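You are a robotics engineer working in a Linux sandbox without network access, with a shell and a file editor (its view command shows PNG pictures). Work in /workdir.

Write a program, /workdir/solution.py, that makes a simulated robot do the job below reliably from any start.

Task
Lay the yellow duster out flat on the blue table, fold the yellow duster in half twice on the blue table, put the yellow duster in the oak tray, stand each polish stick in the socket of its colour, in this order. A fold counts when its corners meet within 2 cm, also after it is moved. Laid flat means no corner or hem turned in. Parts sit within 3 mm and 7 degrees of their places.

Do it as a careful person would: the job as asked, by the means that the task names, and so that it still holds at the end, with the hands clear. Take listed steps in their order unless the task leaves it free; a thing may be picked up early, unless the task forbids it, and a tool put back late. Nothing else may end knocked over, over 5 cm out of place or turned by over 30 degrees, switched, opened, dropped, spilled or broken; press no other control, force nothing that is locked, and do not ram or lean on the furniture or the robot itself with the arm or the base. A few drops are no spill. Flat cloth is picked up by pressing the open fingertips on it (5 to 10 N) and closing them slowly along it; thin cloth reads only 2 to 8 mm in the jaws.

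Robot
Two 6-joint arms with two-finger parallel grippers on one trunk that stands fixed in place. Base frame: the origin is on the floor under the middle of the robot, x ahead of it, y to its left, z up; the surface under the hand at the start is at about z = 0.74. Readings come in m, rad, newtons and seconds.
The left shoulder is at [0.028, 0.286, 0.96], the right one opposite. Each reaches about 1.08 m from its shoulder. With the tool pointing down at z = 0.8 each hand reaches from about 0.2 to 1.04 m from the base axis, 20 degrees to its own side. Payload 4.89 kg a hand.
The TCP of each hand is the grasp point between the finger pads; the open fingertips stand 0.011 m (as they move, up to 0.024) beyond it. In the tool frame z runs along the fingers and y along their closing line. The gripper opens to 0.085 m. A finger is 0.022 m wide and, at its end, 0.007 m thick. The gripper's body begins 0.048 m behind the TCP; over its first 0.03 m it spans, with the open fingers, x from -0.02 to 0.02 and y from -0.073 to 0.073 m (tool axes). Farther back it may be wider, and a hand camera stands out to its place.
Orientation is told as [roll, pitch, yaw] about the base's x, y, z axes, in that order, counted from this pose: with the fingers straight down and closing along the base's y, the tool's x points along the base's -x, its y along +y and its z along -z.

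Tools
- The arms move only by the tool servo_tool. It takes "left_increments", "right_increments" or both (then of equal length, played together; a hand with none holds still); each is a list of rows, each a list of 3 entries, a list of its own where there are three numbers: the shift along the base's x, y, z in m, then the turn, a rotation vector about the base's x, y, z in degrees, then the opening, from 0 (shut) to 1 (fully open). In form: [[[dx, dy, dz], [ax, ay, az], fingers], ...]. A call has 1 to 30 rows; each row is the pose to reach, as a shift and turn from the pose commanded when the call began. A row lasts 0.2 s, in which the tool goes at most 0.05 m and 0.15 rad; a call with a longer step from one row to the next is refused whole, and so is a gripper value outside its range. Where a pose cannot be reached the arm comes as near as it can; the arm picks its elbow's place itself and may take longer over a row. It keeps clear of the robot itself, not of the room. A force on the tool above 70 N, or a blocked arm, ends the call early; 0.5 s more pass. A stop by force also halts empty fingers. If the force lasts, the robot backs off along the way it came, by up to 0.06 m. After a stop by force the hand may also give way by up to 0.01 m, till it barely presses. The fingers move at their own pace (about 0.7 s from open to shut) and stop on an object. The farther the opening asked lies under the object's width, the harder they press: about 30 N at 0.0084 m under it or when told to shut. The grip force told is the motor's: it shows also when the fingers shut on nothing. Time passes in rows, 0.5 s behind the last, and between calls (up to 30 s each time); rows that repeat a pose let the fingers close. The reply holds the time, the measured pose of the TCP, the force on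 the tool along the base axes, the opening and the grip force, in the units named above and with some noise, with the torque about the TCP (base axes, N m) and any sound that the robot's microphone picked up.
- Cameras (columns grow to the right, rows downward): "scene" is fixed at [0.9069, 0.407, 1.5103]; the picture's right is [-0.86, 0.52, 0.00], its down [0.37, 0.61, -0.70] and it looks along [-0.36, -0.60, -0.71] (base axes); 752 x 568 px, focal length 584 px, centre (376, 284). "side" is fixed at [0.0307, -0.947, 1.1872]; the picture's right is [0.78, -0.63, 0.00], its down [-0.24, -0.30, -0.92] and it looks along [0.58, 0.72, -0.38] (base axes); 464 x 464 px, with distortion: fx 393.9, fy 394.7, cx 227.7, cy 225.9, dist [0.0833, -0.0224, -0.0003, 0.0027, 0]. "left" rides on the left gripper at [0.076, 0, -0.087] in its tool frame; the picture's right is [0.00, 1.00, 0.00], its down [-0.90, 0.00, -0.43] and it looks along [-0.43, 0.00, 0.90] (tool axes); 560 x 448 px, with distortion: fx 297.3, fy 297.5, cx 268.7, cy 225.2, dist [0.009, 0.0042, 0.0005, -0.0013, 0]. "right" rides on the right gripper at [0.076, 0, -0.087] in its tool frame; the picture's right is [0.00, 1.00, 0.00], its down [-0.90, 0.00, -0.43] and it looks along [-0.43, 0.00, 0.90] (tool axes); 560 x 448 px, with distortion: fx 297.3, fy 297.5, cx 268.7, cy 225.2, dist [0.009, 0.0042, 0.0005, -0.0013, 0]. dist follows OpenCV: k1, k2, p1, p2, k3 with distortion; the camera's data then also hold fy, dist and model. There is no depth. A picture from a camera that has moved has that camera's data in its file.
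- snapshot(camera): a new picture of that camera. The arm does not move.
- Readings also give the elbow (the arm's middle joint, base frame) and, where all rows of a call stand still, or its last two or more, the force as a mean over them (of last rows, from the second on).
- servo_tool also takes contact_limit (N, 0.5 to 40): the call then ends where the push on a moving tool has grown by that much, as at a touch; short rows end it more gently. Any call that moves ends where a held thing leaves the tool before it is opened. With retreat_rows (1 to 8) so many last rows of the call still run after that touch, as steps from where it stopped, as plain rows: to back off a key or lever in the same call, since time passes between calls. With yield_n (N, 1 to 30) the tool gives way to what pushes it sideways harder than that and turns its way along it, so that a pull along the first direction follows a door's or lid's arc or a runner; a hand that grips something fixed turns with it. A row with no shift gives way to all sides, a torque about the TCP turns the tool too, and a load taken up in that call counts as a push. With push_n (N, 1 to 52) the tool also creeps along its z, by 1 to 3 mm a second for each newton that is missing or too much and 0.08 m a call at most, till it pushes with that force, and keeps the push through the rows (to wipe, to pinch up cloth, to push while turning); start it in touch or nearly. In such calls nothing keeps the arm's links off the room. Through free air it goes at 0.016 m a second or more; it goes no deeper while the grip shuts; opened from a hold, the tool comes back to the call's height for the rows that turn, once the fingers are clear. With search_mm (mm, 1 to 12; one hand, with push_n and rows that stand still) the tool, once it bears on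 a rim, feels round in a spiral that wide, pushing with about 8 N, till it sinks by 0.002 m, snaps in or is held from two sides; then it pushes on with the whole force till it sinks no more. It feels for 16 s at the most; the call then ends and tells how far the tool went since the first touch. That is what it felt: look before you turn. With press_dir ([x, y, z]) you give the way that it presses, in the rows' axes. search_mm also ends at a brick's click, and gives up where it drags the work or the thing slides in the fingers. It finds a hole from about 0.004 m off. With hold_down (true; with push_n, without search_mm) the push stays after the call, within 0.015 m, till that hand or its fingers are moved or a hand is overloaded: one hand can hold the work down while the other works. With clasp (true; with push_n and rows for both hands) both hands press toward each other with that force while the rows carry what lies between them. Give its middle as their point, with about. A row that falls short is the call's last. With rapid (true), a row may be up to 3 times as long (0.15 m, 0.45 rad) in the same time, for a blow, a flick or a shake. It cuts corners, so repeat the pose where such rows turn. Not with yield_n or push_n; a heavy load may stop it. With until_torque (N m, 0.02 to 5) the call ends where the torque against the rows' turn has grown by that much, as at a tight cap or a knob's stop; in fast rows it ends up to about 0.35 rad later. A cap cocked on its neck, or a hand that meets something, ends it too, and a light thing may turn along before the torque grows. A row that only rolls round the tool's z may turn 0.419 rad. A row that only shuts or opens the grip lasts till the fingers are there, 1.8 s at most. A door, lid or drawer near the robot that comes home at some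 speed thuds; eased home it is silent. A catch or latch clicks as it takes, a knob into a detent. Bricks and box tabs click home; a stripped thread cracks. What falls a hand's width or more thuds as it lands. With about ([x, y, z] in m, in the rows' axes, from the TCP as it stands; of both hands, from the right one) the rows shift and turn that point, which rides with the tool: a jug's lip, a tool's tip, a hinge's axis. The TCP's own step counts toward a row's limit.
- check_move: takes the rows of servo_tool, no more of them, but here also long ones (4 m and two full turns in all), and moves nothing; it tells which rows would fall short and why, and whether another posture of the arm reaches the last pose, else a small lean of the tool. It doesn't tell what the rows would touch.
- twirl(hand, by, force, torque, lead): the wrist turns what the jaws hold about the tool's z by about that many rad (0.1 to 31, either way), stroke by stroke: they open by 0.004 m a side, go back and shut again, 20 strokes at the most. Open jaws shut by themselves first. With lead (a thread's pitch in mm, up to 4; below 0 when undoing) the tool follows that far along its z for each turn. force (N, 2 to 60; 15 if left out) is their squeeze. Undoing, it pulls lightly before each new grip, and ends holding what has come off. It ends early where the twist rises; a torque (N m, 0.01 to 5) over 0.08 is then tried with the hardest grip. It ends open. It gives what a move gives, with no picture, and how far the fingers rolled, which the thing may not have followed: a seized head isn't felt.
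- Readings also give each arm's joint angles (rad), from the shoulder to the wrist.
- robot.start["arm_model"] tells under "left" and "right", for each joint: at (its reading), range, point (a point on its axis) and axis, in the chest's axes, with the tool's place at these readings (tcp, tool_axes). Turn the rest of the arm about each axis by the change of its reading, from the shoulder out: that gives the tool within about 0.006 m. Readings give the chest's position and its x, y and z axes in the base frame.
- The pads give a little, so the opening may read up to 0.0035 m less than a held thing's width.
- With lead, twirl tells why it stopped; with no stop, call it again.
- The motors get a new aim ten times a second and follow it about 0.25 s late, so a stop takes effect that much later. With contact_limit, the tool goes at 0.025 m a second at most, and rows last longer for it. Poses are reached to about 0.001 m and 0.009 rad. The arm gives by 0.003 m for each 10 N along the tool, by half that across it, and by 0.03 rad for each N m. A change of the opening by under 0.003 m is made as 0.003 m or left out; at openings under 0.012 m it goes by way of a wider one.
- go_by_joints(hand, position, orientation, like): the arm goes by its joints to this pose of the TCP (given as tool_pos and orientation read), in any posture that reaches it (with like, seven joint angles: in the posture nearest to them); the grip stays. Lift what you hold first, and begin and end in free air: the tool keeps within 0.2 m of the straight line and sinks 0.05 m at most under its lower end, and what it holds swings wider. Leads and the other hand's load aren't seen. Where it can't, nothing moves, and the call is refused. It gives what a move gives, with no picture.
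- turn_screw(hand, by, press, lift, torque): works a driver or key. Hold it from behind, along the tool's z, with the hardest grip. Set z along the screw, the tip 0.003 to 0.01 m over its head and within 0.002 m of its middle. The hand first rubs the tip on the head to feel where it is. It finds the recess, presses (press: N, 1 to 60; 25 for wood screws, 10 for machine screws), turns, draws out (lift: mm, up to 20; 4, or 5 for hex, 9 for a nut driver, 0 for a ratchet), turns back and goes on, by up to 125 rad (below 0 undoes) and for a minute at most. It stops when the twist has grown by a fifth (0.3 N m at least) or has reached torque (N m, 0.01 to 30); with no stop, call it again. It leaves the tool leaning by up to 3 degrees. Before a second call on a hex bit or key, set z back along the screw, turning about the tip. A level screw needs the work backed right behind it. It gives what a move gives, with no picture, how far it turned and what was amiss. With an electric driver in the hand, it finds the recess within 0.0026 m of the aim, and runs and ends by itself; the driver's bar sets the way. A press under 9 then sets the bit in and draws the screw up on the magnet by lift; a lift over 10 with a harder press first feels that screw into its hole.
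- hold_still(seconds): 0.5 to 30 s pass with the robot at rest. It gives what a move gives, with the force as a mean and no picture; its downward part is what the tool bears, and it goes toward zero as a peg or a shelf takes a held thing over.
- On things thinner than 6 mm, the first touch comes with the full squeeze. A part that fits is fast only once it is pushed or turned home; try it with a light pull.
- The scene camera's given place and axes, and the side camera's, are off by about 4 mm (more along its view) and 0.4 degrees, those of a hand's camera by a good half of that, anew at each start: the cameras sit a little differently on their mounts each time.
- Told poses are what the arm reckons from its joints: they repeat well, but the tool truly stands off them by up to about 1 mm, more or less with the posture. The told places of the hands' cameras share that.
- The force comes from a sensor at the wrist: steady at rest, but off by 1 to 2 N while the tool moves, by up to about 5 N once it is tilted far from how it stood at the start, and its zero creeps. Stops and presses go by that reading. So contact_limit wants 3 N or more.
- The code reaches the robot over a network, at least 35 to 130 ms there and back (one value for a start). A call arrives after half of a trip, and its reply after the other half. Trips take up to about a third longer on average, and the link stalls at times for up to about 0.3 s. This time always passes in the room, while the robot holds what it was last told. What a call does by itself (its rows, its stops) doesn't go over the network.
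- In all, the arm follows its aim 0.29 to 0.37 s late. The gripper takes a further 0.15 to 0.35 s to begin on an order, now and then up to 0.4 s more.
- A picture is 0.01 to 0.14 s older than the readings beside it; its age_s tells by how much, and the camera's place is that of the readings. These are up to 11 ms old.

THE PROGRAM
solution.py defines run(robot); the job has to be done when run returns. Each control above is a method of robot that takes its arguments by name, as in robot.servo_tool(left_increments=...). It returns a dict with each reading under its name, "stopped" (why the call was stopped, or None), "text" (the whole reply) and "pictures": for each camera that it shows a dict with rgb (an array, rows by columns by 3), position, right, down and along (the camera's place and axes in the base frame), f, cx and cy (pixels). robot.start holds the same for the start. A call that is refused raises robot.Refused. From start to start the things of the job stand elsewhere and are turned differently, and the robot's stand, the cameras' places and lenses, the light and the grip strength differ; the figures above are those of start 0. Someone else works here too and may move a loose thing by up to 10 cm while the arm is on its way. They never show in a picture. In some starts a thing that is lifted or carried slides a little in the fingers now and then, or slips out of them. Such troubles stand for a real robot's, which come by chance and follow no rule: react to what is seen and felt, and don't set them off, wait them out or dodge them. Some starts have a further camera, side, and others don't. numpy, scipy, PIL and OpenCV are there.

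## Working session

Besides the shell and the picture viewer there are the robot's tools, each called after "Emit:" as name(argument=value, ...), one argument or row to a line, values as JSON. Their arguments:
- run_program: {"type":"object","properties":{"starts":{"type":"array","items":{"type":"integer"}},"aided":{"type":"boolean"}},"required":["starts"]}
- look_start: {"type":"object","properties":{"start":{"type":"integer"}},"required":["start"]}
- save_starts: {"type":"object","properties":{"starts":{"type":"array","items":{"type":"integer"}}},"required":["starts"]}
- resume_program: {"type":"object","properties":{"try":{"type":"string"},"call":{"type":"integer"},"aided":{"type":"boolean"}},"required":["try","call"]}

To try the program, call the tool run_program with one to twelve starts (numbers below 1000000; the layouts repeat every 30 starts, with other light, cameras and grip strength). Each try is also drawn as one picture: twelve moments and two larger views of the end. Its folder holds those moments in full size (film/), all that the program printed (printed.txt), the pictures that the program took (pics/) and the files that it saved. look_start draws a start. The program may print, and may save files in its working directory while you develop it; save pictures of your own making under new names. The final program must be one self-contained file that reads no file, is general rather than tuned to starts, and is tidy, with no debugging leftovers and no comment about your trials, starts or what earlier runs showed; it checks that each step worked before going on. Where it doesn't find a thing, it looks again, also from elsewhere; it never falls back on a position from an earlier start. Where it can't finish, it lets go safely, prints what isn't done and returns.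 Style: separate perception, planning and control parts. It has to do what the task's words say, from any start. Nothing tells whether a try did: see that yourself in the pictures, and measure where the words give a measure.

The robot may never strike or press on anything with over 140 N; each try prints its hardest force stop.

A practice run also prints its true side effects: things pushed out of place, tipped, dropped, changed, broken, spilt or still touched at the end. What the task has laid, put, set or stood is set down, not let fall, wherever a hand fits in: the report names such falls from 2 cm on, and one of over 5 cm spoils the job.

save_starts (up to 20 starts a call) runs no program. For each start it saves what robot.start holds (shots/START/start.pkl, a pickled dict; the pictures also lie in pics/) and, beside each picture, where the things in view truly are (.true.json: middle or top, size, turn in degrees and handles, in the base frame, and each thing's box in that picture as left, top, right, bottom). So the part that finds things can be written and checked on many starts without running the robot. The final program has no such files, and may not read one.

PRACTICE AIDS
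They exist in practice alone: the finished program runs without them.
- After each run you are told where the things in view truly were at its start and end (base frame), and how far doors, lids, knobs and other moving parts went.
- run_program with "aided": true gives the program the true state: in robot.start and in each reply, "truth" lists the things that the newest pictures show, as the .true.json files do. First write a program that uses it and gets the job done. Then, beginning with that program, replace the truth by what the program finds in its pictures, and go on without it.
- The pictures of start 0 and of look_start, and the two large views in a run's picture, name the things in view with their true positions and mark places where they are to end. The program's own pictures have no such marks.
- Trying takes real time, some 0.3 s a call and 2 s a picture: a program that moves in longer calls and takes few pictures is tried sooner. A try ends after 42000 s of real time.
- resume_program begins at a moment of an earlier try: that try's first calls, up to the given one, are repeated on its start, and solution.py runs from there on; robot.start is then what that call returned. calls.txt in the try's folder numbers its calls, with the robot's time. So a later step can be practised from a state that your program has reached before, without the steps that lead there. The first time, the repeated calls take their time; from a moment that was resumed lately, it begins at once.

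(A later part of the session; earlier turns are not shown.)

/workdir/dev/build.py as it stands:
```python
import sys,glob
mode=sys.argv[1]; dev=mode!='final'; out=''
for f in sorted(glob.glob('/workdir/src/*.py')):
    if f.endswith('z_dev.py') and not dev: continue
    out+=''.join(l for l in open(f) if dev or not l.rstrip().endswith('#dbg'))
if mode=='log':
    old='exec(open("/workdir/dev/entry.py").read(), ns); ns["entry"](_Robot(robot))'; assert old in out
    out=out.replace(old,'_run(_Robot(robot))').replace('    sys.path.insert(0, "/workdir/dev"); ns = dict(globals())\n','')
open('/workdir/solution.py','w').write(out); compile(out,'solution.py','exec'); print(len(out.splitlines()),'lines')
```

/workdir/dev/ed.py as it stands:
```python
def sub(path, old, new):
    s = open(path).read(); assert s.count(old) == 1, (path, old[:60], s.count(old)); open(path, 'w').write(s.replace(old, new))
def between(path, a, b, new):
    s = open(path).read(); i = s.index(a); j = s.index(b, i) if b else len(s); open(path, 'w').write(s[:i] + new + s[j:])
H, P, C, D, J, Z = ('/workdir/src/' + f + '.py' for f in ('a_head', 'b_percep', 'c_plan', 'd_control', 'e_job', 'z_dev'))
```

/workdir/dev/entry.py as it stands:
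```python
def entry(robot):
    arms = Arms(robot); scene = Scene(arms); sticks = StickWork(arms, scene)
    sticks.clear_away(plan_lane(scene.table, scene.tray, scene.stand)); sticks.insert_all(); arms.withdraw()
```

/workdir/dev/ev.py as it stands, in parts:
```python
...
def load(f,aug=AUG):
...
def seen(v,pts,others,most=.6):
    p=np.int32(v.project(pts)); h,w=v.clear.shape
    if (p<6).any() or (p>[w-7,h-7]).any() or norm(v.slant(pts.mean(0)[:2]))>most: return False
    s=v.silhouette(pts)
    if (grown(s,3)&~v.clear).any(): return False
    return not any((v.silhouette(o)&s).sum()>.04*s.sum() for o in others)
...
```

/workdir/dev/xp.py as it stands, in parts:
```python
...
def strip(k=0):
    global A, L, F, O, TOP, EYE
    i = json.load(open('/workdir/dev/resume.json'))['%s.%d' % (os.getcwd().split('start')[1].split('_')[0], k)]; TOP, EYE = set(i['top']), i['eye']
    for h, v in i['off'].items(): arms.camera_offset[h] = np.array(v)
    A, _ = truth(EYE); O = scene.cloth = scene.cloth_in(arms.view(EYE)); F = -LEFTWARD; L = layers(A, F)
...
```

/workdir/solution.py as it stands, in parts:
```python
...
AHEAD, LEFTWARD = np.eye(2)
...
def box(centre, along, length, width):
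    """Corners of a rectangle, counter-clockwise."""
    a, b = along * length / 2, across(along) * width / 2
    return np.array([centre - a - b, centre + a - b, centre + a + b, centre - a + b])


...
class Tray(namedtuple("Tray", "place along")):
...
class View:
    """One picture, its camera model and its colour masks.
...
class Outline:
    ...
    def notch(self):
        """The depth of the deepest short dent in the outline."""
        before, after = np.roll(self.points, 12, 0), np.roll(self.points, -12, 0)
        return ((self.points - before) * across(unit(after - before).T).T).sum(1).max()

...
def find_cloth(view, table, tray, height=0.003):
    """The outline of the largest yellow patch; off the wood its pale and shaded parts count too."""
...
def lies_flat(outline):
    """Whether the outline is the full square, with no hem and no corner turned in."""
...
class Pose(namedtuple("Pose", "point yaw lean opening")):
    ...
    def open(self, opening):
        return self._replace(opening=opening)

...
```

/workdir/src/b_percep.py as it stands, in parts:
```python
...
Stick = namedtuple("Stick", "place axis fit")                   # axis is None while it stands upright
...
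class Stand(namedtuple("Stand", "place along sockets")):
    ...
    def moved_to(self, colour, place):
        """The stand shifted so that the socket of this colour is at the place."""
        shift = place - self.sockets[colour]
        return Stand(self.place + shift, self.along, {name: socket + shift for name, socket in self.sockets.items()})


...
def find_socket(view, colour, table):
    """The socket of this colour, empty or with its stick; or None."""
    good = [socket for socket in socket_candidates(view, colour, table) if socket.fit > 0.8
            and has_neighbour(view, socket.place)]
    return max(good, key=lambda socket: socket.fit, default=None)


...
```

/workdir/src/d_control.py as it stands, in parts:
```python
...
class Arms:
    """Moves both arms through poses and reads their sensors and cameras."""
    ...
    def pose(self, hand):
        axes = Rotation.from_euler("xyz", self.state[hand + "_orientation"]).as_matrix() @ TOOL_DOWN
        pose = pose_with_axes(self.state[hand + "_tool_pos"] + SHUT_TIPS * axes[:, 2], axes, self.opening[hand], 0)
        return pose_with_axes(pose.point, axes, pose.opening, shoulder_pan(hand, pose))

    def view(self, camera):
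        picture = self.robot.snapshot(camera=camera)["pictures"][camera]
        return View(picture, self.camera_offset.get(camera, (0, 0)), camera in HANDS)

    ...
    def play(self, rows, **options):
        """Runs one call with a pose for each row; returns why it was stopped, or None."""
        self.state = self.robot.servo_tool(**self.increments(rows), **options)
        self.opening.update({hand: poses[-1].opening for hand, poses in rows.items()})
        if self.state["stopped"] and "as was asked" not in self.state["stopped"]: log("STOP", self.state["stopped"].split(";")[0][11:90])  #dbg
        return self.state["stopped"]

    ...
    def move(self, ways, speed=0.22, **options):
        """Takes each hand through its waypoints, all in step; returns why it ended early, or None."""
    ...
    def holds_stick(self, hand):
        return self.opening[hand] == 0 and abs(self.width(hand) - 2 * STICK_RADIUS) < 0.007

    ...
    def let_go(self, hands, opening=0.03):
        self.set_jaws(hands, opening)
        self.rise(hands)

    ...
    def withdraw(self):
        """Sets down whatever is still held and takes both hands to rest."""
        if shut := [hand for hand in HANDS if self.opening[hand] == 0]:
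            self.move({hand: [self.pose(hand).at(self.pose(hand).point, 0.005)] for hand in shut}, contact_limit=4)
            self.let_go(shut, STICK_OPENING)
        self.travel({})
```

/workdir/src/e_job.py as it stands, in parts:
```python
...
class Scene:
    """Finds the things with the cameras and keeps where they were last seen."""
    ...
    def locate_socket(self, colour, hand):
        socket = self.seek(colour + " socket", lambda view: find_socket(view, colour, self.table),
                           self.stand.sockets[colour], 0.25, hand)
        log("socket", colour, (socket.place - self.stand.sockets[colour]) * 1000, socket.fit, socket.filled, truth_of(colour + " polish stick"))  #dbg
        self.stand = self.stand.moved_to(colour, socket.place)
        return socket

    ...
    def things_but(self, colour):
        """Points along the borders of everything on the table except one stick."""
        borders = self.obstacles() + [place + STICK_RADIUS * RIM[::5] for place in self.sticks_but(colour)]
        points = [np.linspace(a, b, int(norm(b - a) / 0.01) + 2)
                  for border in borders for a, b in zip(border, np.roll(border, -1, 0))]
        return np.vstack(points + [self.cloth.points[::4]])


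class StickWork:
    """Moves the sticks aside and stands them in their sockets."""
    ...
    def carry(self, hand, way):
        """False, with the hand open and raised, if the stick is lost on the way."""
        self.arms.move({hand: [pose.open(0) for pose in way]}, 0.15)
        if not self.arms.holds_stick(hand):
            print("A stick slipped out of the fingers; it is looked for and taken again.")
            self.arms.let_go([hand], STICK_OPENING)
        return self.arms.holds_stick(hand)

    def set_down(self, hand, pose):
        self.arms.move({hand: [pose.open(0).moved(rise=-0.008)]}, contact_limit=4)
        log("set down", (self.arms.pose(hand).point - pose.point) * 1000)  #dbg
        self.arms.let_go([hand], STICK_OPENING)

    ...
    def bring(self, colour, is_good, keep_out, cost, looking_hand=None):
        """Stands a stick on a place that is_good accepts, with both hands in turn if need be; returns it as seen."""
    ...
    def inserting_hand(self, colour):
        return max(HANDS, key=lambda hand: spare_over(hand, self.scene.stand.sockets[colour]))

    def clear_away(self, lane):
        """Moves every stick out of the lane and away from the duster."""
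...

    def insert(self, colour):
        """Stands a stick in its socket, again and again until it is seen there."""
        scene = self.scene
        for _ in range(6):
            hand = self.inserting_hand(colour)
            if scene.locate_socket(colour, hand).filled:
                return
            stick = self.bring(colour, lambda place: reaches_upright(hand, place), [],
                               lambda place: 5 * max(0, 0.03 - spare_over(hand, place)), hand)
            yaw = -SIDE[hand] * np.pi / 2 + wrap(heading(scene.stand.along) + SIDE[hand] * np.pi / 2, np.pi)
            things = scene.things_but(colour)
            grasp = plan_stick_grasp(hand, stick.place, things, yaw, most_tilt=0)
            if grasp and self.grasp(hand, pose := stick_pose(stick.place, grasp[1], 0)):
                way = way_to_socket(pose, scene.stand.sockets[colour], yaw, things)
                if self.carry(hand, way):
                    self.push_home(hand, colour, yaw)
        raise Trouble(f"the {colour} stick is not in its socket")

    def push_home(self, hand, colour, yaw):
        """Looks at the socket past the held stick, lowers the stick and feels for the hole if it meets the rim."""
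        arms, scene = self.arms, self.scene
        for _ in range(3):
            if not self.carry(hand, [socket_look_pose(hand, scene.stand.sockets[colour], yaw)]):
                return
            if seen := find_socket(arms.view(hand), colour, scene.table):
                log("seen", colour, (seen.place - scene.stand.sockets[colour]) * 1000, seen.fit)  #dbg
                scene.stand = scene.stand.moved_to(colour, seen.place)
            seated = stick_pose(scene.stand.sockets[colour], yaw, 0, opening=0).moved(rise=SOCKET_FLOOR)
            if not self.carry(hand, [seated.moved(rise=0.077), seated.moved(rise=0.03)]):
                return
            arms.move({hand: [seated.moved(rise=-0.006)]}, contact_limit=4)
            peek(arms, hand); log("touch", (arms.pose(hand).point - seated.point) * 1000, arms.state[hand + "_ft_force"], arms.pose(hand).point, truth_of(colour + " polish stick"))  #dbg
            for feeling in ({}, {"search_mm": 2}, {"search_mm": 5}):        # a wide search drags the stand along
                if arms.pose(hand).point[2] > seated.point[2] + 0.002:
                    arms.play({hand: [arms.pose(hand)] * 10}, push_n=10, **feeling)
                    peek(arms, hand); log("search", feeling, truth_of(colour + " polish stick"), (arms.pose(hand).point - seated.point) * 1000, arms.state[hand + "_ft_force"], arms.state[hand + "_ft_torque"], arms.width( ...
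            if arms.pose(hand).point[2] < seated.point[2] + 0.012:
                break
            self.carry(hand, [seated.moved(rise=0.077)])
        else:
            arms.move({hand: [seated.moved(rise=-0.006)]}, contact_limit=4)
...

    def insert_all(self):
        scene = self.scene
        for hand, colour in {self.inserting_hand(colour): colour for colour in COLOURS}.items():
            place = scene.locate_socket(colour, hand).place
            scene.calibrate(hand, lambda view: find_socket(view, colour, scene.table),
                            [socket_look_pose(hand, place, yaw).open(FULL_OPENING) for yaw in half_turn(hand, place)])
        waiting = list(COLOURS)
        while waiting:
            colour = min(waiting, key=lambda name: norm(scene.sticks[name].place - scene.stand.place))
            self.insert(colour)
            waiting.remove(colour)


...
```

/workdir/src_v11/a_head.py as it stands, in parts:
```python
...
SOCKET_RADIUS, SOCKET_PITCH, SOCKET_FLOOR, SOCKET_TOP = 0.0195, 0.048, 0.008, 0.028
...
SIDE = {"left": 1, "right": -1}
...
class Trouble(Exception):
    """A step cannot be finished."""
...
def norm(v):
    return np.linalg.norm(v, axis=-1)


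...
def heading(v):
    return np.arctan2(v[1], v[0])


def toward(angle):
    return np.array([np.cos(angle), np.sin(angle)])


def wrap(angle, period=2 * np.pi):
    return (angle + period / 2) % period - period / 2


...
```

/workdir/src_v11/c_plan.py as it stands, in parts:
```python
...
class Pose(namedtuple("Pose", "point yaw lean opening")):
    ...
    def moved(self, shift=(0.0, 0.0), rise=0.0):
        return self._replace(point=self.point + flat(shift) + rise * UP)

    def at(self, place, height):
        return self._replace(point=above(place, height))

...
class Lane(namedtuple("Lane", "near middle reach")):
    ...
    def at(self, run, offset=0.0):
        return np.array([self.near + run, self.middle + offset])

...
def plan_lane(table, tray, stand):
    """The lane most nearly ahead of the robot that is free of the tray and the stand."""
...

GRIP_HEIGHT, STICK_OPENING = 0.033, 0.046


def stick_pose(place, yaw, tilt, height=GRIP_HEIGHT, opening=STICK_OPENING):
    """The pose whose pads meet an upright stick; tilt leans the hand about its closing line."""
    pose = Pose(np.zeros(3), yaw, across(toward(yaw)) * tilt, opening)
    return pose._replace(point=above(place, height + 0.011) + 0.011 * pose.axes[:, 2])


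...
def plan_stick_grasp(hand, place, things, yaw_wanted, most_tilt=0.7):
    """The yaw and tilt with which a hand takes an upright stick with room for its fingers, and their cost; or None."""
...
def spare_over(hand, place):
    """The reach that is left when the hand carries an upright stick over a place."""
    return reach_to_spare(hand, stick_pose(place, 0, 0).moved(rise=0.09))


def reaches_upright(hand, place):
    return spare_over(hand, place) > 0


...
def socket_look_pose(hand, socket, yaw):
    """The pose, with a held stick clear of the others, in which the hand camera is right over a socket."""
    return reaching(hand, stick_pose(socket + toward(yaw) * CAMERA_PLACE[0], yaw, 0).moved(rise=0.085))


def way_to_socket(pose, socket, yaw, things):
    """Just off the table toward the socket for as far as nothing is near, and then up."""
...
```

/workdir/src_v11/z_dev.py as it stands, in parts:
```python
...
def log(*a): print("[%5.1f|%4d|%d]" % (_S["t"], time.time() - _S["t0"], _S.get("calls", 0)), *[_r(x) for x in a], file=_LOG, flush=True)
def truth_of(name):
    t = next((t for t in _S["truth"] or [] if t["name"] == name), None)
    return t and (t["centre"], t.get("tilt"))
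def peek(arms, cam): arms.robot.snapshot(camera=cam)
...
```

```bash
cd /workdir && python3 - <<'E'
import sys; sys.path.insert(0,'dev')
from ed import *
between(J,"    def insert(self, colour):","    def insert_all(self):",'''    def insert(self, colour):
        """Stands a stick in its socket, again and again until it is seen there.

        One that does not go in may have turned in the fingers, so it is stood on the table and taken afresh.
        """
        scene, search_mm = self.scene, NARROW_SEARCH
        for _ in range(8):
            hand = self.inserting_hand(colour)
            if scene.locate_socket(colour, hand).filled:
                return
            stick = self.bring(colour, lambda place: reaches_upright(hand, place), [],
                               lambda place: 5 * max(0, 0.03 - spare_over(hand, place)), hand)
            yaw = -SIDE[hand] * np.pi / 2 + wrap(heading(scene.stand.along) + SIDE[hand] * np.pi / 2, np.pi)
            things = scene.things_but(colour)
            grasp = plan_stick_grasp(hand, stick.place, things, yaw, most_tilt=0)
            if grasp and self.grasp(hand, pose := stick_pose(stick.place, grasp[1], 0)):
                lifted, low, high = way_to_socket(pose, scene.stand.sockets[colour], yaw, things)
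                if self.carry(hand, [lifted, low, high]) and self.sight_socket(hand, colour, yaw):
                    self.push_home(hand, colour, yaw, search_mm)
                if self.arms.holds_stick(hand) and self.carry(hand, [high, low.moved(rise=0.02)]):
                    log("put back")  #dbg
                    self.set_down(hand, low.at(low.point, pose.height))
                    scene.sticks[colour], search_mm = Stick(low.point[:2], None, 1.0), WIDE_SEARCH
        raise Trouble(f"the {colour} stick is not in its socket")

    def sight_socket(self, hand, colour, yaw):
        """Looks straight down at the socket past the held stick; False if the stick is lost."""
        scene = self.scene
        for _ in range(3):
            expected = scene.stand.sockets[colour]
            if not self.carry(hand, [socket_look_pose(hand, expected, yaw)]):
                return False
            if seen := find_socket(self.arms.view(hand), colour, scene.table):
                log("seen", colour, (seen.place - expected) * 1000, seen.fit)  #dbg
                scene.stand = scene.stand.moved_to(colour, seen.place)
            if norm(scene.stand.sockets[colour] - expected) < 0.008:
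                break
        return True

    def push_home(self, hand, colour, yaw, search_mm):
        """Lowers the stick, feels for the hole if it meets the rim, and lets go only if it has sunk in."""
        arms, scene = self.arms, self.scene
        seated = stick_pose(scene.stand.sockets[colour], yaw, 0, opening=0).moved(rise=SOCKET_FLOOR)
        if not self.carry(hand, [seated.moved(rise=0.077), seated.moved(rise=0.03)]):
            return
        arms.move({hand: [seated.moved(rise=-0.006)]}, contact_limit=4)
        peek(arms, hand); log("touch", (arms.pose(hand).point - seated.point) * 1000, truth_of(colour + " polish stick"))  #dbg
        for too_high, feeling in ((0.002, {}), (RIM_LEVEL, {"search_mm": search_mm})):
            if arms.pose(hand).height > seated.height + too_high:
                arms.play({hand: [arms.pose(hand)] * 10}, push_n=10, **feeling)
                peek(arms, hand); log("search", feeling, (arms.pose(hand).point - seated.point) * 1000, truth_of(colour + " polish stick"))  #dbg
        if arms.pose(hand).height > seated.height + RIM_LEVEL:
            self.carry(hand, [arms.pose(hand).moved(rise=0.025), seated.moved(rise=0.077)])
        else:
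            scene.stand = scene.stand.moved_to(colour, arms.pose(hand).point[:2])
            scene.sticks[colour] = Stick(scene.stand.sockets[colour], None, 1.0)
            arms.let_go([hand], 0.038)

''')
sub(C,"GRIP_HEIGHT, STICK_OPENING = 0.033, 0.046\n","""GRIP_HEIGHT, STICK_OPENING = 0.033, 0.046
RIM_LEVEL = 0.012                                   # a stick that stops higher than this over its seat is on the rim
NARROW_SEARCH, WIDE_SEARCH = 2, 5                   # in mm; the wide one may drag the stand along
""")
E
python3 dev/build.py dev; cat > dev/ins.sh <<'E'
for d in runs/$1_*; do echo $d; grep -h "touch\|search\|put back\|Trace\|Error\|Trouble" $d/log.txt | sed 's/^\[[^]]*\] //' | python3 -c "
import sys,re
L=[l.strip() for l in sys.stdin]; out=''
for l in L:
    n=re.findall(r'-?\d+\.?\d*(?:e-?\d+)?',l.split('}')[-1])
    if l.startswith(('touch','search')) and len(n)>=7: out+=(' | ' if l[0]=='t' else ' >'+''.join(re.findall(r': (\d)',l))+' ')+'h%.0f z%.0f t%s'%(float(n[2]),float(n[5])*1e3-778,n[6])
    else: out+=' '+l[:150]
print(out)"; done
E
```

```text
2137 lines
```

Emit:
run_program(
  starts=[363,326,328,425,426,427,428,429],
  aided=true,
)

```text
start 363: the program ran to its end; ended at 313 s after 181 calls; force stops 0; side effects: none; picture: runs/091_start363/film.png
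truly, at the start (base frame, m): yellow duster middle [0.432, 0.181, 0.759], its own corners [[0.487, 0.233, 0.741], [0.461, 0.085, 0.741], [0.419, 0.15, 0.766], [0.421, 0.258, 0.751]], 30% lying open; blue table top [0.648, -0.055, 0.74], turned -90.0 degrees; duster tray top [0.452, -0.393, 0.745], turned -81.0 degrees; red polish stick middle [0.74, 0.219, 0.77], turned -138.0 degrees; white polish stick middle [0.717, 0.046, 0.77], turned 5.0 degrees; green polish stick middle [0.536, 0.004, 0.77], turned 135.0 degrees; blue polish stick middle [0.681, 0.404, 0.77], turned 15.0 degrees; polish stick stand middle [0.638, -0.345, 0.754], turned -90.0 degrees; oak tray middle [0.452, -0.393, 0.754], turned -81.0 degrees
truly, at the end (base frame, m): yellow duster middle [0.432, 0.183, 0.758], its own corners [[0.489, 0.234, 0.741], [0.461, 0.085, 0.741], [0.418, 0.151, 0.768], [0.42, 0.259, 0.75]], 30% lying open; blue table top [0.648, -0.055, 0.74], turned -90.0 degrees; duster tray top [0.452, -0.393, 0.745], turned -81.0 degrees; red polish stick middle [0.638, -0.274, 0.778], turned -146.0 degrees; white polish stick middle [0.638, -0.321, 0.778], turned 5.0 degrees; green polish stick middle [0.639, -0.369, 0.778], turned 122.0 degrees; blue polish stick middle [0.638, -0.416, 0.778], turned 15.0 degrees; oak tray middle [0.452, -0.393, 0.754], turned -81.0 degrees; polish stick stand middle [0.638, -0.345, 0.754], turned -90.0 degrees
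A stick slipped out of the fingers; it is looked for and taken again.
A stick slipped out of the fingers; it is looked for and taken again.
A stick slipped out of the fingers; it is looked for and taken again.

start 326: the program ran to its end; ended at 232 s after 151 calls; force stops 0; side effects: none; picture: runs/091_start326/film.png
truly, at the start (base frame, m): yellow duster middle [0.529, 0.141, 0.762], its own corners [[0.578, 0.195, 0.741], [0.581, 0.065, 0.741], [0.497, 0.146, 0.799], [0.495, 0.211, 0.741]], 28% lying open; blue table top [0.748, -0.155, 0.74], turned -90.0 degrees; duster tray top [0.561, -0.339, 0.745], turned -97.0 degrees; red polish stick middle [0.69, -0.042, 0.77], turned -3.0 degrees; white polish stick middle [0.805, 0.134, 0.77], turned 132.0 degrees; green polish stick middle [0.972, -0.088, 0.77], turned 178.0 degrees; blue polish stick middle [0.76, 0.004, 0.77], turned 15.0 degrees; oak tray middle [0.561, -0.339, 0.754], turned -97.0 degrees; polish stick stand middle [0.738, -0.445, 0.754], turned -90.0 degrees
truly, at the end (base frame, m): yellow duster middle [0.529, 0.141, 0.762], its own corners [[0.578, 0.195, 0.741], [0.581, 0.065, 0.741], [0.497, 0.146, 0.799], [0.495, 0.211, 0.741]], 28% lying open; blue table top [0.748, -0.155, 0.74], turned -90.0 degrees; duster tray top [0.561, -0.339, 0.745], turned -97.0 degrees; red polish stick middle [0.738, -0.374, 0.778], turned -3.0 degrees; white polish stick middle [0.738, -0.422, 0.778], turned 128.0 degrees; green polish stick middle [0.738, -0.469, 0.778], turned 177.0 degrees; blue polish stick middle [0.738, -0.516, 0.778], turned 15.0 degrees; oak tray middle [0.561, -0.339, 0.754], turned -97.0 degrees

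start 328: the program ran to its end; ended at 296 s after 173 calls; force stops 0; side effects: none; picture: runs/091_start328/film.png
truly, at the start (base frame, m): yellow duster middle [0.633, 0.122, 0.758], its own corners [[0.694, 0.174, 0.741], [0.7, 0.04, 0.741], [0.572, 0.111, 0.781], [0.598, 0.17, 0.741]], 34% lying open; blue table top [0.848, -0.155, 0.74], turned -90.0 degrees; duster tray top [0.636, -0.372, 0.745], turned -89.0 degrees; red polish stick middle [0.863, 0.2, 0.77], turned 41.0 degrees; white polish stick middle [0.746, -0.032, 0.77], turned -109.0 degrees; green polish stick middle [0.81, 0.312, 0.77], turned 68.0 degrees; blue polish stick middle [0.97, -0.089, 0.77], turned -96.0 degrees; oak tray middle [0.636, -0.372, 0.754], turned -89.0 degrees; polish stick stand middle [0.838, -0.445, 0.754], turned -90.0 degrees
truly, at the end (base frame, m): yellow duster middle [0.63, 0.119, 0.753], its own corners [[0.696, 0.177, 0.741], [0.701, 0.038, 0.741], [0.56, 0.105, 0.753], [0.598, 0.171, 0.741]], 38% lying open; blue table top [0.848, -0.155, 0.74], turned -90.0 degrees; duster tray top [0.636, -0.372, 0.745], turned -89.0 degrees; red polish stick middle [0.838, -0.373, 0.778], turned 41.0 degrees; white polish stick middle [0.838, -0.42, 0.778], turned -108.0 degrees; green polish stick middle [0.838, -0.469, 0.778], turned 97.0 degrees; blue polish stick middle [0.839, -0.516, 0.778], turned -98.0 degrees; oak tray middle [0.636, -0.372, 0.754], turned -89.0 degrees

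start 425: the program ran to its end; ended at 295 s after 168 calls; force stops 0; side effects: none; picture: runs/091_start425/film.png
truly, at the start (base frame, m): yellow duster middle [0.537, 0.13, 0.758], its own corners [[0.579, 0.188, 0.741], [0.606, 0.058, 0.741], [0.482, 0.131, 0.776], [0.515, 0.191, 0.741]], 34% lying open; blue table top [0.748, -0.155, 0.74], turned -90.0 degrees; duster tray top [0.555, -0.433, 0.745], turned -83.0 degrees; red polish stick middle [0.665, -0.054, 0.77], turned -151.0 degrees; white polish stick middle [0.772, 0.211, 0.77], turned 158.0 degrees; green polish stick middle [0.854, 0.129, 0.77], turned -165.0 degrees; blue polish stick middle [0.743, 0.005, 0.77], turned -5.0 degrees; oak tray middle [0.555, -0.433, 0.754], turned -83.0 degrees; polish stick stand middle [0.738, -0.445, 0.754], turned -90.0 degrees
truly, at the end (base frame, m): yellow duster middle [0.537, 0.13, 0.758], its own corners [[0.579, 0.188, 0.741], [0.606, 0.058, 0.741], [0.482, 0.131, 0.776], [0.515, 0.191, 0.741]], 34% lying open; blue table top [0.748, -0.155, 0.74], turned -90.0 degrees; duster tray top [0.555, -0.433, 0.745], turned -83.0 degrees; red polish stick middle [0.735, -0.373, 0.778], turned -148.0 degrees; white polish stick middle [0.736, -0.42, 0.778], turned 169.0 degrees; green polish stick middle [0.737, -0.469, 0.778], turned -169.0 degrees; blue polish stick middle [0.738, -0.516, 0.778], turned -8.0 degrees; oak tray middle [0.555, -0.433, 0.754], turned -83.0 degrees

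start 426: the program ran to its end; ended at 229 s after 136 calls; force stops 0; side effects: none; picture: runs/091_start426/film.png
truly, at the start (base frame, m): yellow duster middle [0.568, 0.043, 0.756], its own corners [[0.621, 0.098, 0.741], [0.632, -0.036, 0.741], [0.514, 0.046, 0.778], [0.523, 0.112, 0.741]], 36% lying open; blue table top [0.748, -0.255, 0.74], turned -90.0 degrees; duster tray top [0.546, -0.589, 0.745], turned -83.0 degrees; red polish stick middle [0.815, 0.075, 0.77], turned 67.0 degrees; white polish stick middle [0.733, -0.11, 0.77], turned 145.0 degrees; green polish stick middle [0.815, 0.161, 0.77], turned -101.0 degrees; blue polish stick middle [0.854, -0.148, 0.77], turned -138.0 degrees; polish stick stand middle [0.738, -0.545, 0.754], turned -90.0 degrees; oak tray middle [0.546, -0.589, 0.754], turned -83.0 degrees
truly, at the end (base frame, m): yellow duster middle [0.568, 0.043, 0.756], its own corners [[0.621, 0.098, 0.741], [0.632, -0.036, 0.741], [0.514, 0.046, 0.778], [0.523, 0.112, 0.741]], 36% lying open; blue table top [0.748, -0.255, 0.74], turned -90.0 degrees; duster tray top [0.546, -0.589, 0.745], turned -83.0 degrees; red polish stick middle [0.738, -0.473, 0.778], turned 66.0 degrees; white polish stick middle [0.738, -0.522, 0.778], turned 144.0 degrees; green polish stick middle [0.738, -0.569, 0.778], turned -100.0 degrees; blue polish stick middle [0.737, -0.617, 0.778], turned -139.0 degrees; oak tray middle [0.546, -0.589, 0.754], turned -83.0 degrees

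start 427: the program ran to its end; ended at 229 s after 136 calls; force stops 0; side effects: none; picture: runs/091_start427/film.png
truly, at the start (base frame, m): yellow duster middle [0.457, -0.038, 0.758], its own corners [[0.504, 0.024, 0.741], [0.554, -0.11, 0.741], [0.399, -0.036, 0.769], [0.425, 0.025, 0.741]], 37% lying open; blue table top [0.698, -0.255, 0.74], turned -90.0 degrees; duster tray top [0.494, -0.584, 0.745], turned -91.0 degrees; red polish stick middle [0.799, 0.127, 0.77], turned -10.0 degrees; white polish stick middle [0.709, 0.073, 0.77], turned 19.0 degrees; green polish stick middle [0.603, -0.162, 0.77], turned -111.0 degrees; blue polish stick middle [0.788, -0.123, 0.77], turned -132.0 degrees; oak tray middle [0.494, -0.584, 0.754], turned -91.0 degrees; polish stick stand middle [0.688, -0.545, 0.754], turned -90.0 degrees
truly, at the end (base frame, m): yellow duster middle [0.457, -0.038, 0.758], its own corners [[0.504, 0.024, 0.741], [0.554, -0.11, 0.741], [0.399, -0.036, 0.769], [0.425, 0.025, 0.741]], 37% lying open; blue table top [0.698, -0.255, 0.74], turned -90.0 degrees; duster tray top [0.494, -0.584, 0.745], turned -91.0 degrees; red polish stick middle [0.688, -0.473, 0.778], turned -11.0 degrees; white polish stick middle [0.688, -0.52, 0.778], turned 18.0 degrees; green polish stick middle [0.689, -0.569, 0.778], turned -111.0 degrees; blue polish stick middle [0.688, -0.616, 0.778], turned -132.0 degrees; oak tray middle [0.494, -0.584, 0.754], turned -91.0 degrees; polish stick stand middle [0.688, -0.545, 0.754], turned -90.0 degrees

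start 428: the program ran to its end; ended at 294 s after 159 calls; force stops 0; side effects: none; picture: runs/091_start428/film.png
truly, at the start (base frame, m): yellow duster middle [0.553, 0.042, 0.758], its own corners [[0.574, 0.115, 0.741], [0.627, -0.013, 0.741], [0.491, 0.038, 0.755], [0.489, 0.105, 0.741]], 33% lying open; blue table top [0.698, -0.205, 0.74], turned -90.0 degrees; duster tray top [0.501, -0.458, 0.745], turned -93.0 degrees; red polish stick middle [0.786, 0.289, 0.77], turned -77.0 degrees; white polish stick middle [0.661, 0.022, 0.77], turned -160.0 degrees; green polish stick middle [0.81, 0.171, 0.77], turned -92.0 degrees; blue polish stick middle [0.704, 0.213, 0.77], turned 83.0 degrees; polish stick stand middle [0.688, -0.495, 0.754], turned -90.0 degrees; oak tray middle [0.501, -0.458, 0.754], turned -93.0 degrees
truly, at the end (base frame, m): yellow duster middle [0.552, 0.043, 0.756], its own corners [[0.575, 0.115, 0.741], [0.627, -0.013, 0.741], [0.491, 0.037, 0.744], [0.489, 0.105, 0.741]], 35% lying open; blue table top [0.698, -0.205, 0.74], turned -90.0 degrees; duster tray top [0.501, -0.458, 0.745], turned -93.0 degrees; red polish stick middle [0.688, -0.423, 0.778], turned -78.0 degrees; white polish stick middle [0.688, -0.47, 0.778], turned -160.0 degrees; green polish stick middle [0.689, -0.519, 0.778], turned -92.0 degrees; blue polish stick middle [0.689, -0.567, 0.778], turned 83.0 degrees; oak tray middle [0.501, -0.458, 0.754], turned -93.0 degrees; polish stick stand middle [0.688, -0.495, 0.754], turned -90.0 degrees

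start 429: the program ran to its end; ended at 271 s after 159 calls; force stops 0; side effects: none; picture: runs/091_start429/film.png
truly, at the start (base frame, m): yellow duster middle [0.514, 0.476, 0.758], its own corners [[0.535, 0.554, 0.754], [0.572, 0.415, 0.741], [0.406, 0.351, 0.741], [0.457, 0.566, 0.741]], 41% lying open; blue table top [0.698, 0.195, 0.74], turned -90.0 degrees; duster tray top [0.509, -0.141, 0.745], turned -100.0 degrees; red polish stick middle [0.852, 0.6, 0.77], turned 2.0 degrees; white polish stick middle [0.744, 0.233, 0.77], turned -39.0 degrees; green polish stick middle [0.81, 0.36, 0.77], turned -38.0 degrees; blue polish stick middle [0.791, 0.466, 0.77], turned -89.0 degrees; oak tray middle [0.509, -0.141, 0.754], turned -100.0 degrees; polish stick stand middle [0.688, -0.095, 0.754], turned -90.0 degrees
truly, at the end (base frame, m): yellow duster middle [0.514, 0.476, 0.758], its own corners [[0.535, 0.554, 0.754], [0.572, 0.415, 0.741], [0.406, 0.351, 0.741], [0.457, 0.566, 0.741]], 41% lying open; blue table top [0.698, 0.195, 0.74], turned -90.0 degrees; duster tray top [0.509, -0.141, 0.745], turned -100.0 degrees; red polish stick middle [0.688, -0.023, 0.778], turned 3.0 degrees; white polish stick middle [0.689, -0.07, 0.778], turned -39.0 degrees; green polish stick middle [0.689, -0.118, 0.778], turned -38.0 degrees; blue polish stick middle [0.688, -0.167, 0.778], turned -89.0 degrees; lantern plinth middle [0.618, -0.59, 0.808], turned -90.0 degrees
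```

```bash
cd /workdir && sh dev/ins.sh 091
```

```text
runs/091_start326
 | h0 z0 t0 | h-0 z0 t0 | h-2 z0 t0 | h-1 z0 t0
runs/091_start328
 | h-0 z0 t0 | h18 z18 t0 > h0 z0 t0 | h18 z18 t0 > h-0 z0 t0 | h0 z0 t0
runs/091_start363
 | h1 z0 t0 | h-0 z0 t0 | h0 z0 t0 | h0 z0 t0
runs/091_start425
 | h17 z18 t0 > h13 z13 t1 >2 h-0 z0 t0 | h19 z19 t0 > h1 z1 t0 | h19 z19 t0 > h18 z18 t0 >2 h-0 z0 t1 | h24 z20 t0 > h24 z20 t1 >2 h5 z0 t2
runs/091_start426
 | h0 z0 t0 | h0 z0 t0 | h0 z0 t0 | h-0 z0 t0
runs/091_start427
 | h0 z0 t0 | h-0 z0 t0 | h-0 z0 t0 | h-0 z0 t0
runs/091_start428
 | h18 z18 t0 > h2 z3 t0 | h0 z0 t0 | h4 z3 t1 > h0 z0 t0 | h18 z19 t0 > h0 z0 t0
runs/091_start429
 | h18 z18 t1 > h0 z0 t1 | h0 z0 t1 | h18 z17 t0 > h0 z0 t0 | h18 z18 t0 > h-0 z0 t0
```

```bash
cd /workdir && cp dev/entry.py dev/entry_sticks.py && cat > dev/entry.py <<'E'
def entry(robot):
    arms = Arms(robot); scene = Scene(arms); sticks = StickWork(arms, scene); tried = set(); push = sticks.push_home
    def wrong(hand, colour, yaw, mm):
        if colour not in tried:
            scene.stand = scene.stand.moved_to(colour, scene.stand.sockets[colour] + 0.006 * toward(len(tried) * 1.57)); tried.add(colour)
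        push(hand, colour, yaw, mm)
    sticks.push_home = wrong
    sticks.clear_away(plan_lane(scene.table, scene.tray, scene.stand)); sticks.insert_all(); arms.withdraw()
E
```

```text
(no output)
```

Emit:
run_program(
  starts=[425,422,376],
  aided=true,
)

```text
start 425: the program ran to its end; ended at 434 s after 238 calls; force stops 0; side effects: none; picture: runs/092_start425/film.png
truly, at the start (base frame, m): yellow duster middle [0.537, 0.13, 0.758], its own corners [[0.579, 0.188, 0.741], [0.606, 0.058, 0.741], [0.482, 0.131, 0.776], [0.515, 0.191, 0.741]], 34% lying open; blue table top [0.748, -0.155, 0.74], turned -90.0 degrees; duster tray top [0.555, -0.433, 0.745], turned -83.0 degrees; red polish stick middle [0.665, -0.054, 0.77], turned -151.0 degrees; white polish stick middle [0.772, 0.211, 0.77], turned 158.0 degrees; green polish stick middle [0.854, 0.129, 0.77], turned -165.0 degrees; blue polish stick middle [0.743, 0.005, 0.77], turned -5.0 degrees; oak tray middle [0.555, -0.433, 0.754], turned -83.0 degrees; polish stick stand middle [0.738, -0.445, 0.754], turned -90.0 degrees
truly, at the end (base frame, m): yellow duster middle [0.537, 0.13, 0.758], its own corners [[0.579, 0.188, 0.741], [0.606, 0.058, 0.741], [0.482, 0.131, 0.776], [0.515, 0.191, 0.741]], 34% lying open; blue table top [0.748, -0.155, 0.74], turned -90.0 degrees; duster tray top [0.555, -0.433, 0.745], turned -83.0 degrees; red polish stick middle [0.738, -0.372, 0.778], turned -101.0 degrees; white polish stick middle [0.738, -0.42, 0.778], turned 150.0 degrees; green polish stick middle [0.739, -0.469, 0.778], turned -169.0 degrees; blue polish stick middle [0.738, -0.516, 0.778], turned 37.0 degrees; oak tray middle [0.555, -0.433, 0.754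], turned -83.0 degrees

start 422: the program ran to its end; ended at 489 s after 238 calls; force stops 0; side effects: none; picture: runs/092_start422/film.png
truly, at the start (base frame, m): yellow duster middle [0.718, 0.658, 0.768], its own corners [[0.714, 0.7, 0.741], [0.79, 0.6, 0.741], [0.66, 0.626, 0.78], [0.701, 0.708, 0.741]], 22% lying open; blue table top [0.848, 0.345, 0.74], turned -90.0 degrees; duster tray top [0.645, 0.072, 0.745], turned -81.0 degrees; red polish stick middle [0.971, 0.662, 0.77], turned -11.0 degrees; white polish stick middle [0.807, 0.353, 0.77], turned 119.0 degrees; green polish stick middle [0.879, 0.485, 0.77], turned -137.0 degrees; blue polish stick middle [0.76, 0.722, 0.77], turned 41.0 degrees; oak tray middle [0.645, 0.072, 0.754], turned -81.0 degrees
truly, at the end (base frame, m): yellow duster middle [0.752, 0.752, 0.755], its own corners [[0.76, 0.8, 0.741], [0.831, 0.641, 0.741], [0.673, 0.768, 0.757], [0.751, 0.811, 0.741]], 34% lying open; blue table top [0.848, 0.345, 0.74], turned -90.0 degrees; duster tray top [0.645, 0.072, 0.745], turned -81.0 degrees; red polish stick middle [0.838, 0.127, 0.778], turned -11.0 degrees; white polish stick middle [0.838, 0.079, 0.778], turned 140.0 degrees; green polish stick middle [0.838, 0.031, 0.778], turned -144.0 degrees; blue polish stick middle [0.839, -0.017, 0.778], turned 35.0 degrees
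A stick slipped out of the fingers; it is looked for and taken again.
A stick slipped out of the fingers; it is looked for and taken again.

start 376: the program ran to its end; ended at 445 s after 229 calls; force stops 0; side effects: none; picture: runs/092_start376/film.png
truly, at the start (base frame, m): yellow duster middle [0.676, -0.016, 0.755], its own corners [[0.703, 0.059, 0.741], [0.761, -0.072, 0.741], [0.624, -0.02, 0.774], [0.628, 0.049, 0.741]], 37% lying open; blue table top [0.848, -0.255, 0.74], turned -90.0 degrees; duster tray top [0.659, -0.493, 0.745], turned -90.0 degrees; red polish stick middle [0.848, 0.073, 0.77], turned 2.0 degrees; white polish stick middle [0.809, -0.075, 0.77], turned 45.0 degrees; green polish stick middle [0.943, 0.15, 0.77], turned 56.0 degrees; blue polish stick middle [0.92, -0.044, 0.77], turned 124.0 degrees; oak tray middle [0.659, -0.493, 0.754], turned -90.0 degrees; polish stick stand middle [0.838, -0.545, 0.754], turned -90.0 degrees
truly, at the end (base frame, m): yellow duster middle [0.676, -0.016, 0.755], its own corners [[0.703, 0.059, 0.741], [0.761, -0.072, 0.741], [0.624, -0.02, 0.774], [0.628, 0.049, 0.741]], 37% lying open; blue table top [0.848, -0.255, 0.74], turned -90.0 degrees; duster tray top [0.659, -0.493, 0.745], turned -90.0 degrees; red polish stick middle [0.839, -0.473, 0.778], turned 2.0 degrees; white polish stick middle [0.838, -0.52, 0.778], turned 51.0 degrees; green polish stick middle [0.839, -0.568, 0.778], turned 56.0 degrees; blue polish stick middle [0.839, -0.617, 0.778], turned 125.0 degrees; oak tray middle [0.659, -0.493, 0.754], turned -90.0 degrees
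```

```bash
cd /workdir && sh dev/ins.sh 092; grep -h -A3 "put back" runs/092_start425/log.txt | cut -c1-150
```

```text
runs/092_start376
 | h20 z20 t0 > h19 z20 t0 >2 h19 z20 t0 put back | h0 z0 t0 | h20 z20 t0 > h20 z20 t0 >2 h20 z20 t0 put back | h18 z18 t0 > h0 z0 t0 | h20 z20 t0 > h20 z20 t0 >2 h1 z0 t2 | h20 z20 t1 > h20 z20 t0 >2 h20 z20 t1 put back | h2 z0 t0 > h2 z0 t0
runs/092_start422
 | h19 z20 t0 > h19 z20 t0 >2 h19 z20 t0 put back | h18 z18 t0 > h1 z0 t0 | h20 z20 t0 > h20 z20 t0 >2 h0 z0 t1 | h20 z20 t0 > h20 z20 t0 >2 h20 z20 t0 put back | h0 z0 t0 | h20 z20 t0 > h20 z20 t0 >2 h0 z0 t2
runs/092_start425
 | h32 z20 t1 > h32 z20 t1 >2 h31 z20 t0 put back | h18 z18 t0 > h0 z0 t0 | h28 z20 t2 > h28 z20 t2 >2 h28 z20 t1 put back | h19 z19 t1 > h0 z0 t1 | h24 z20 t0 > h24 z20 t0 >2 h4 z1 t3 | h20 z20 t0 > h20 z20 t0 >2 h20 z20 t0 put back | h19 z19 t0 > h2 z2 t1
[177.6| 158|100] put back
[179.2| 160|101] set down [-0.168, -0.117, 11.2]
[183.5| 164|105] socket red [-6.081, -1.779] 0.984 False [[0.816, -0.402, 0.77], 0]
[185.1| 166|107] stick red [[0.817, -0.405], None, 0.979] [[0.816, -0.402, 0.77], 0]
--
[248.3| 233|141] put back
[250.1| 235|142] set down [0.392, 0.203, 8.3]
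[254.2| 238|146] socket blue [0.102, -7.426] 0.9 False [[0.815, -0.398, 0.77], 0]
[256.0| 240|148] stick blue [[0.815, -0.401], None, 0.977] [[0.815, -0.398, 0.77], 0]
--
[393.4| 368|215] put back
[395.5| 370|216] set down [0.196, 0.097, -0.3]
[402.2| 375|220] socket white [0.069, 4.446] 0.919 False [[0.523, 0.287, 0.77], 0]
[406.8| 379|222] stick white [[0.523, 0.284], None, 0.833] [[0.523, 0.287, 0.77], 0]
```

```bash
cd /workdir && python3 dev/build.py final && awk 'length>120' solution.py | wc -l; grep -n "peek\|truth\| log(\|dbg" solution.py; python3 - <<'E'
import sys,glob,json,cv2,numpy as np,ast,re
src=open('solution.py').read(); exec(src)
names={n.name for n in ast.walk(ast.parse(src)) if isinstance(n,(ast.FunctionDef,ast.ClassDef))}|set(re.findall(r'\b[A-Z][A-Z_]{2,}\b',src))
print('unused:',[n for n in names if len(re.findall(r'\b%s\b'%n,src))<2])
top=np.array([.848,.345]); table=box(top+[.006,0],AHEAD,.668,1.21); tray=Tray(np.array([.645,.072]),toward(np.radians(9)))
for f in ('runs/089_start422/pics/365_left.png','runs/089_start362/pics/168_left.png'):
    p=json.load(open(f[:-3]+'json')); p['rgb']=cv2.imread(f)[...,::-1].copy(); o=find_cloth(View(p,fingers=True),table,tray); print(round(o.notch()*1e3,1),lies_flat(o))
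E
cp solution.py solution_v12.py; rm -rf src_v12; cp -r src src_v12
```

```text
2043 lines
0
unused: ['MORPH_OPEN', 'RETR_EXTERNAL', 'INTER_LINEAR', 'MORPH_CLOSE', 'CHAIN_APPROX_NONE', 'INTER_AREA', 'MORPH_ELLIPSE']
8.0 False
4.5 True
```

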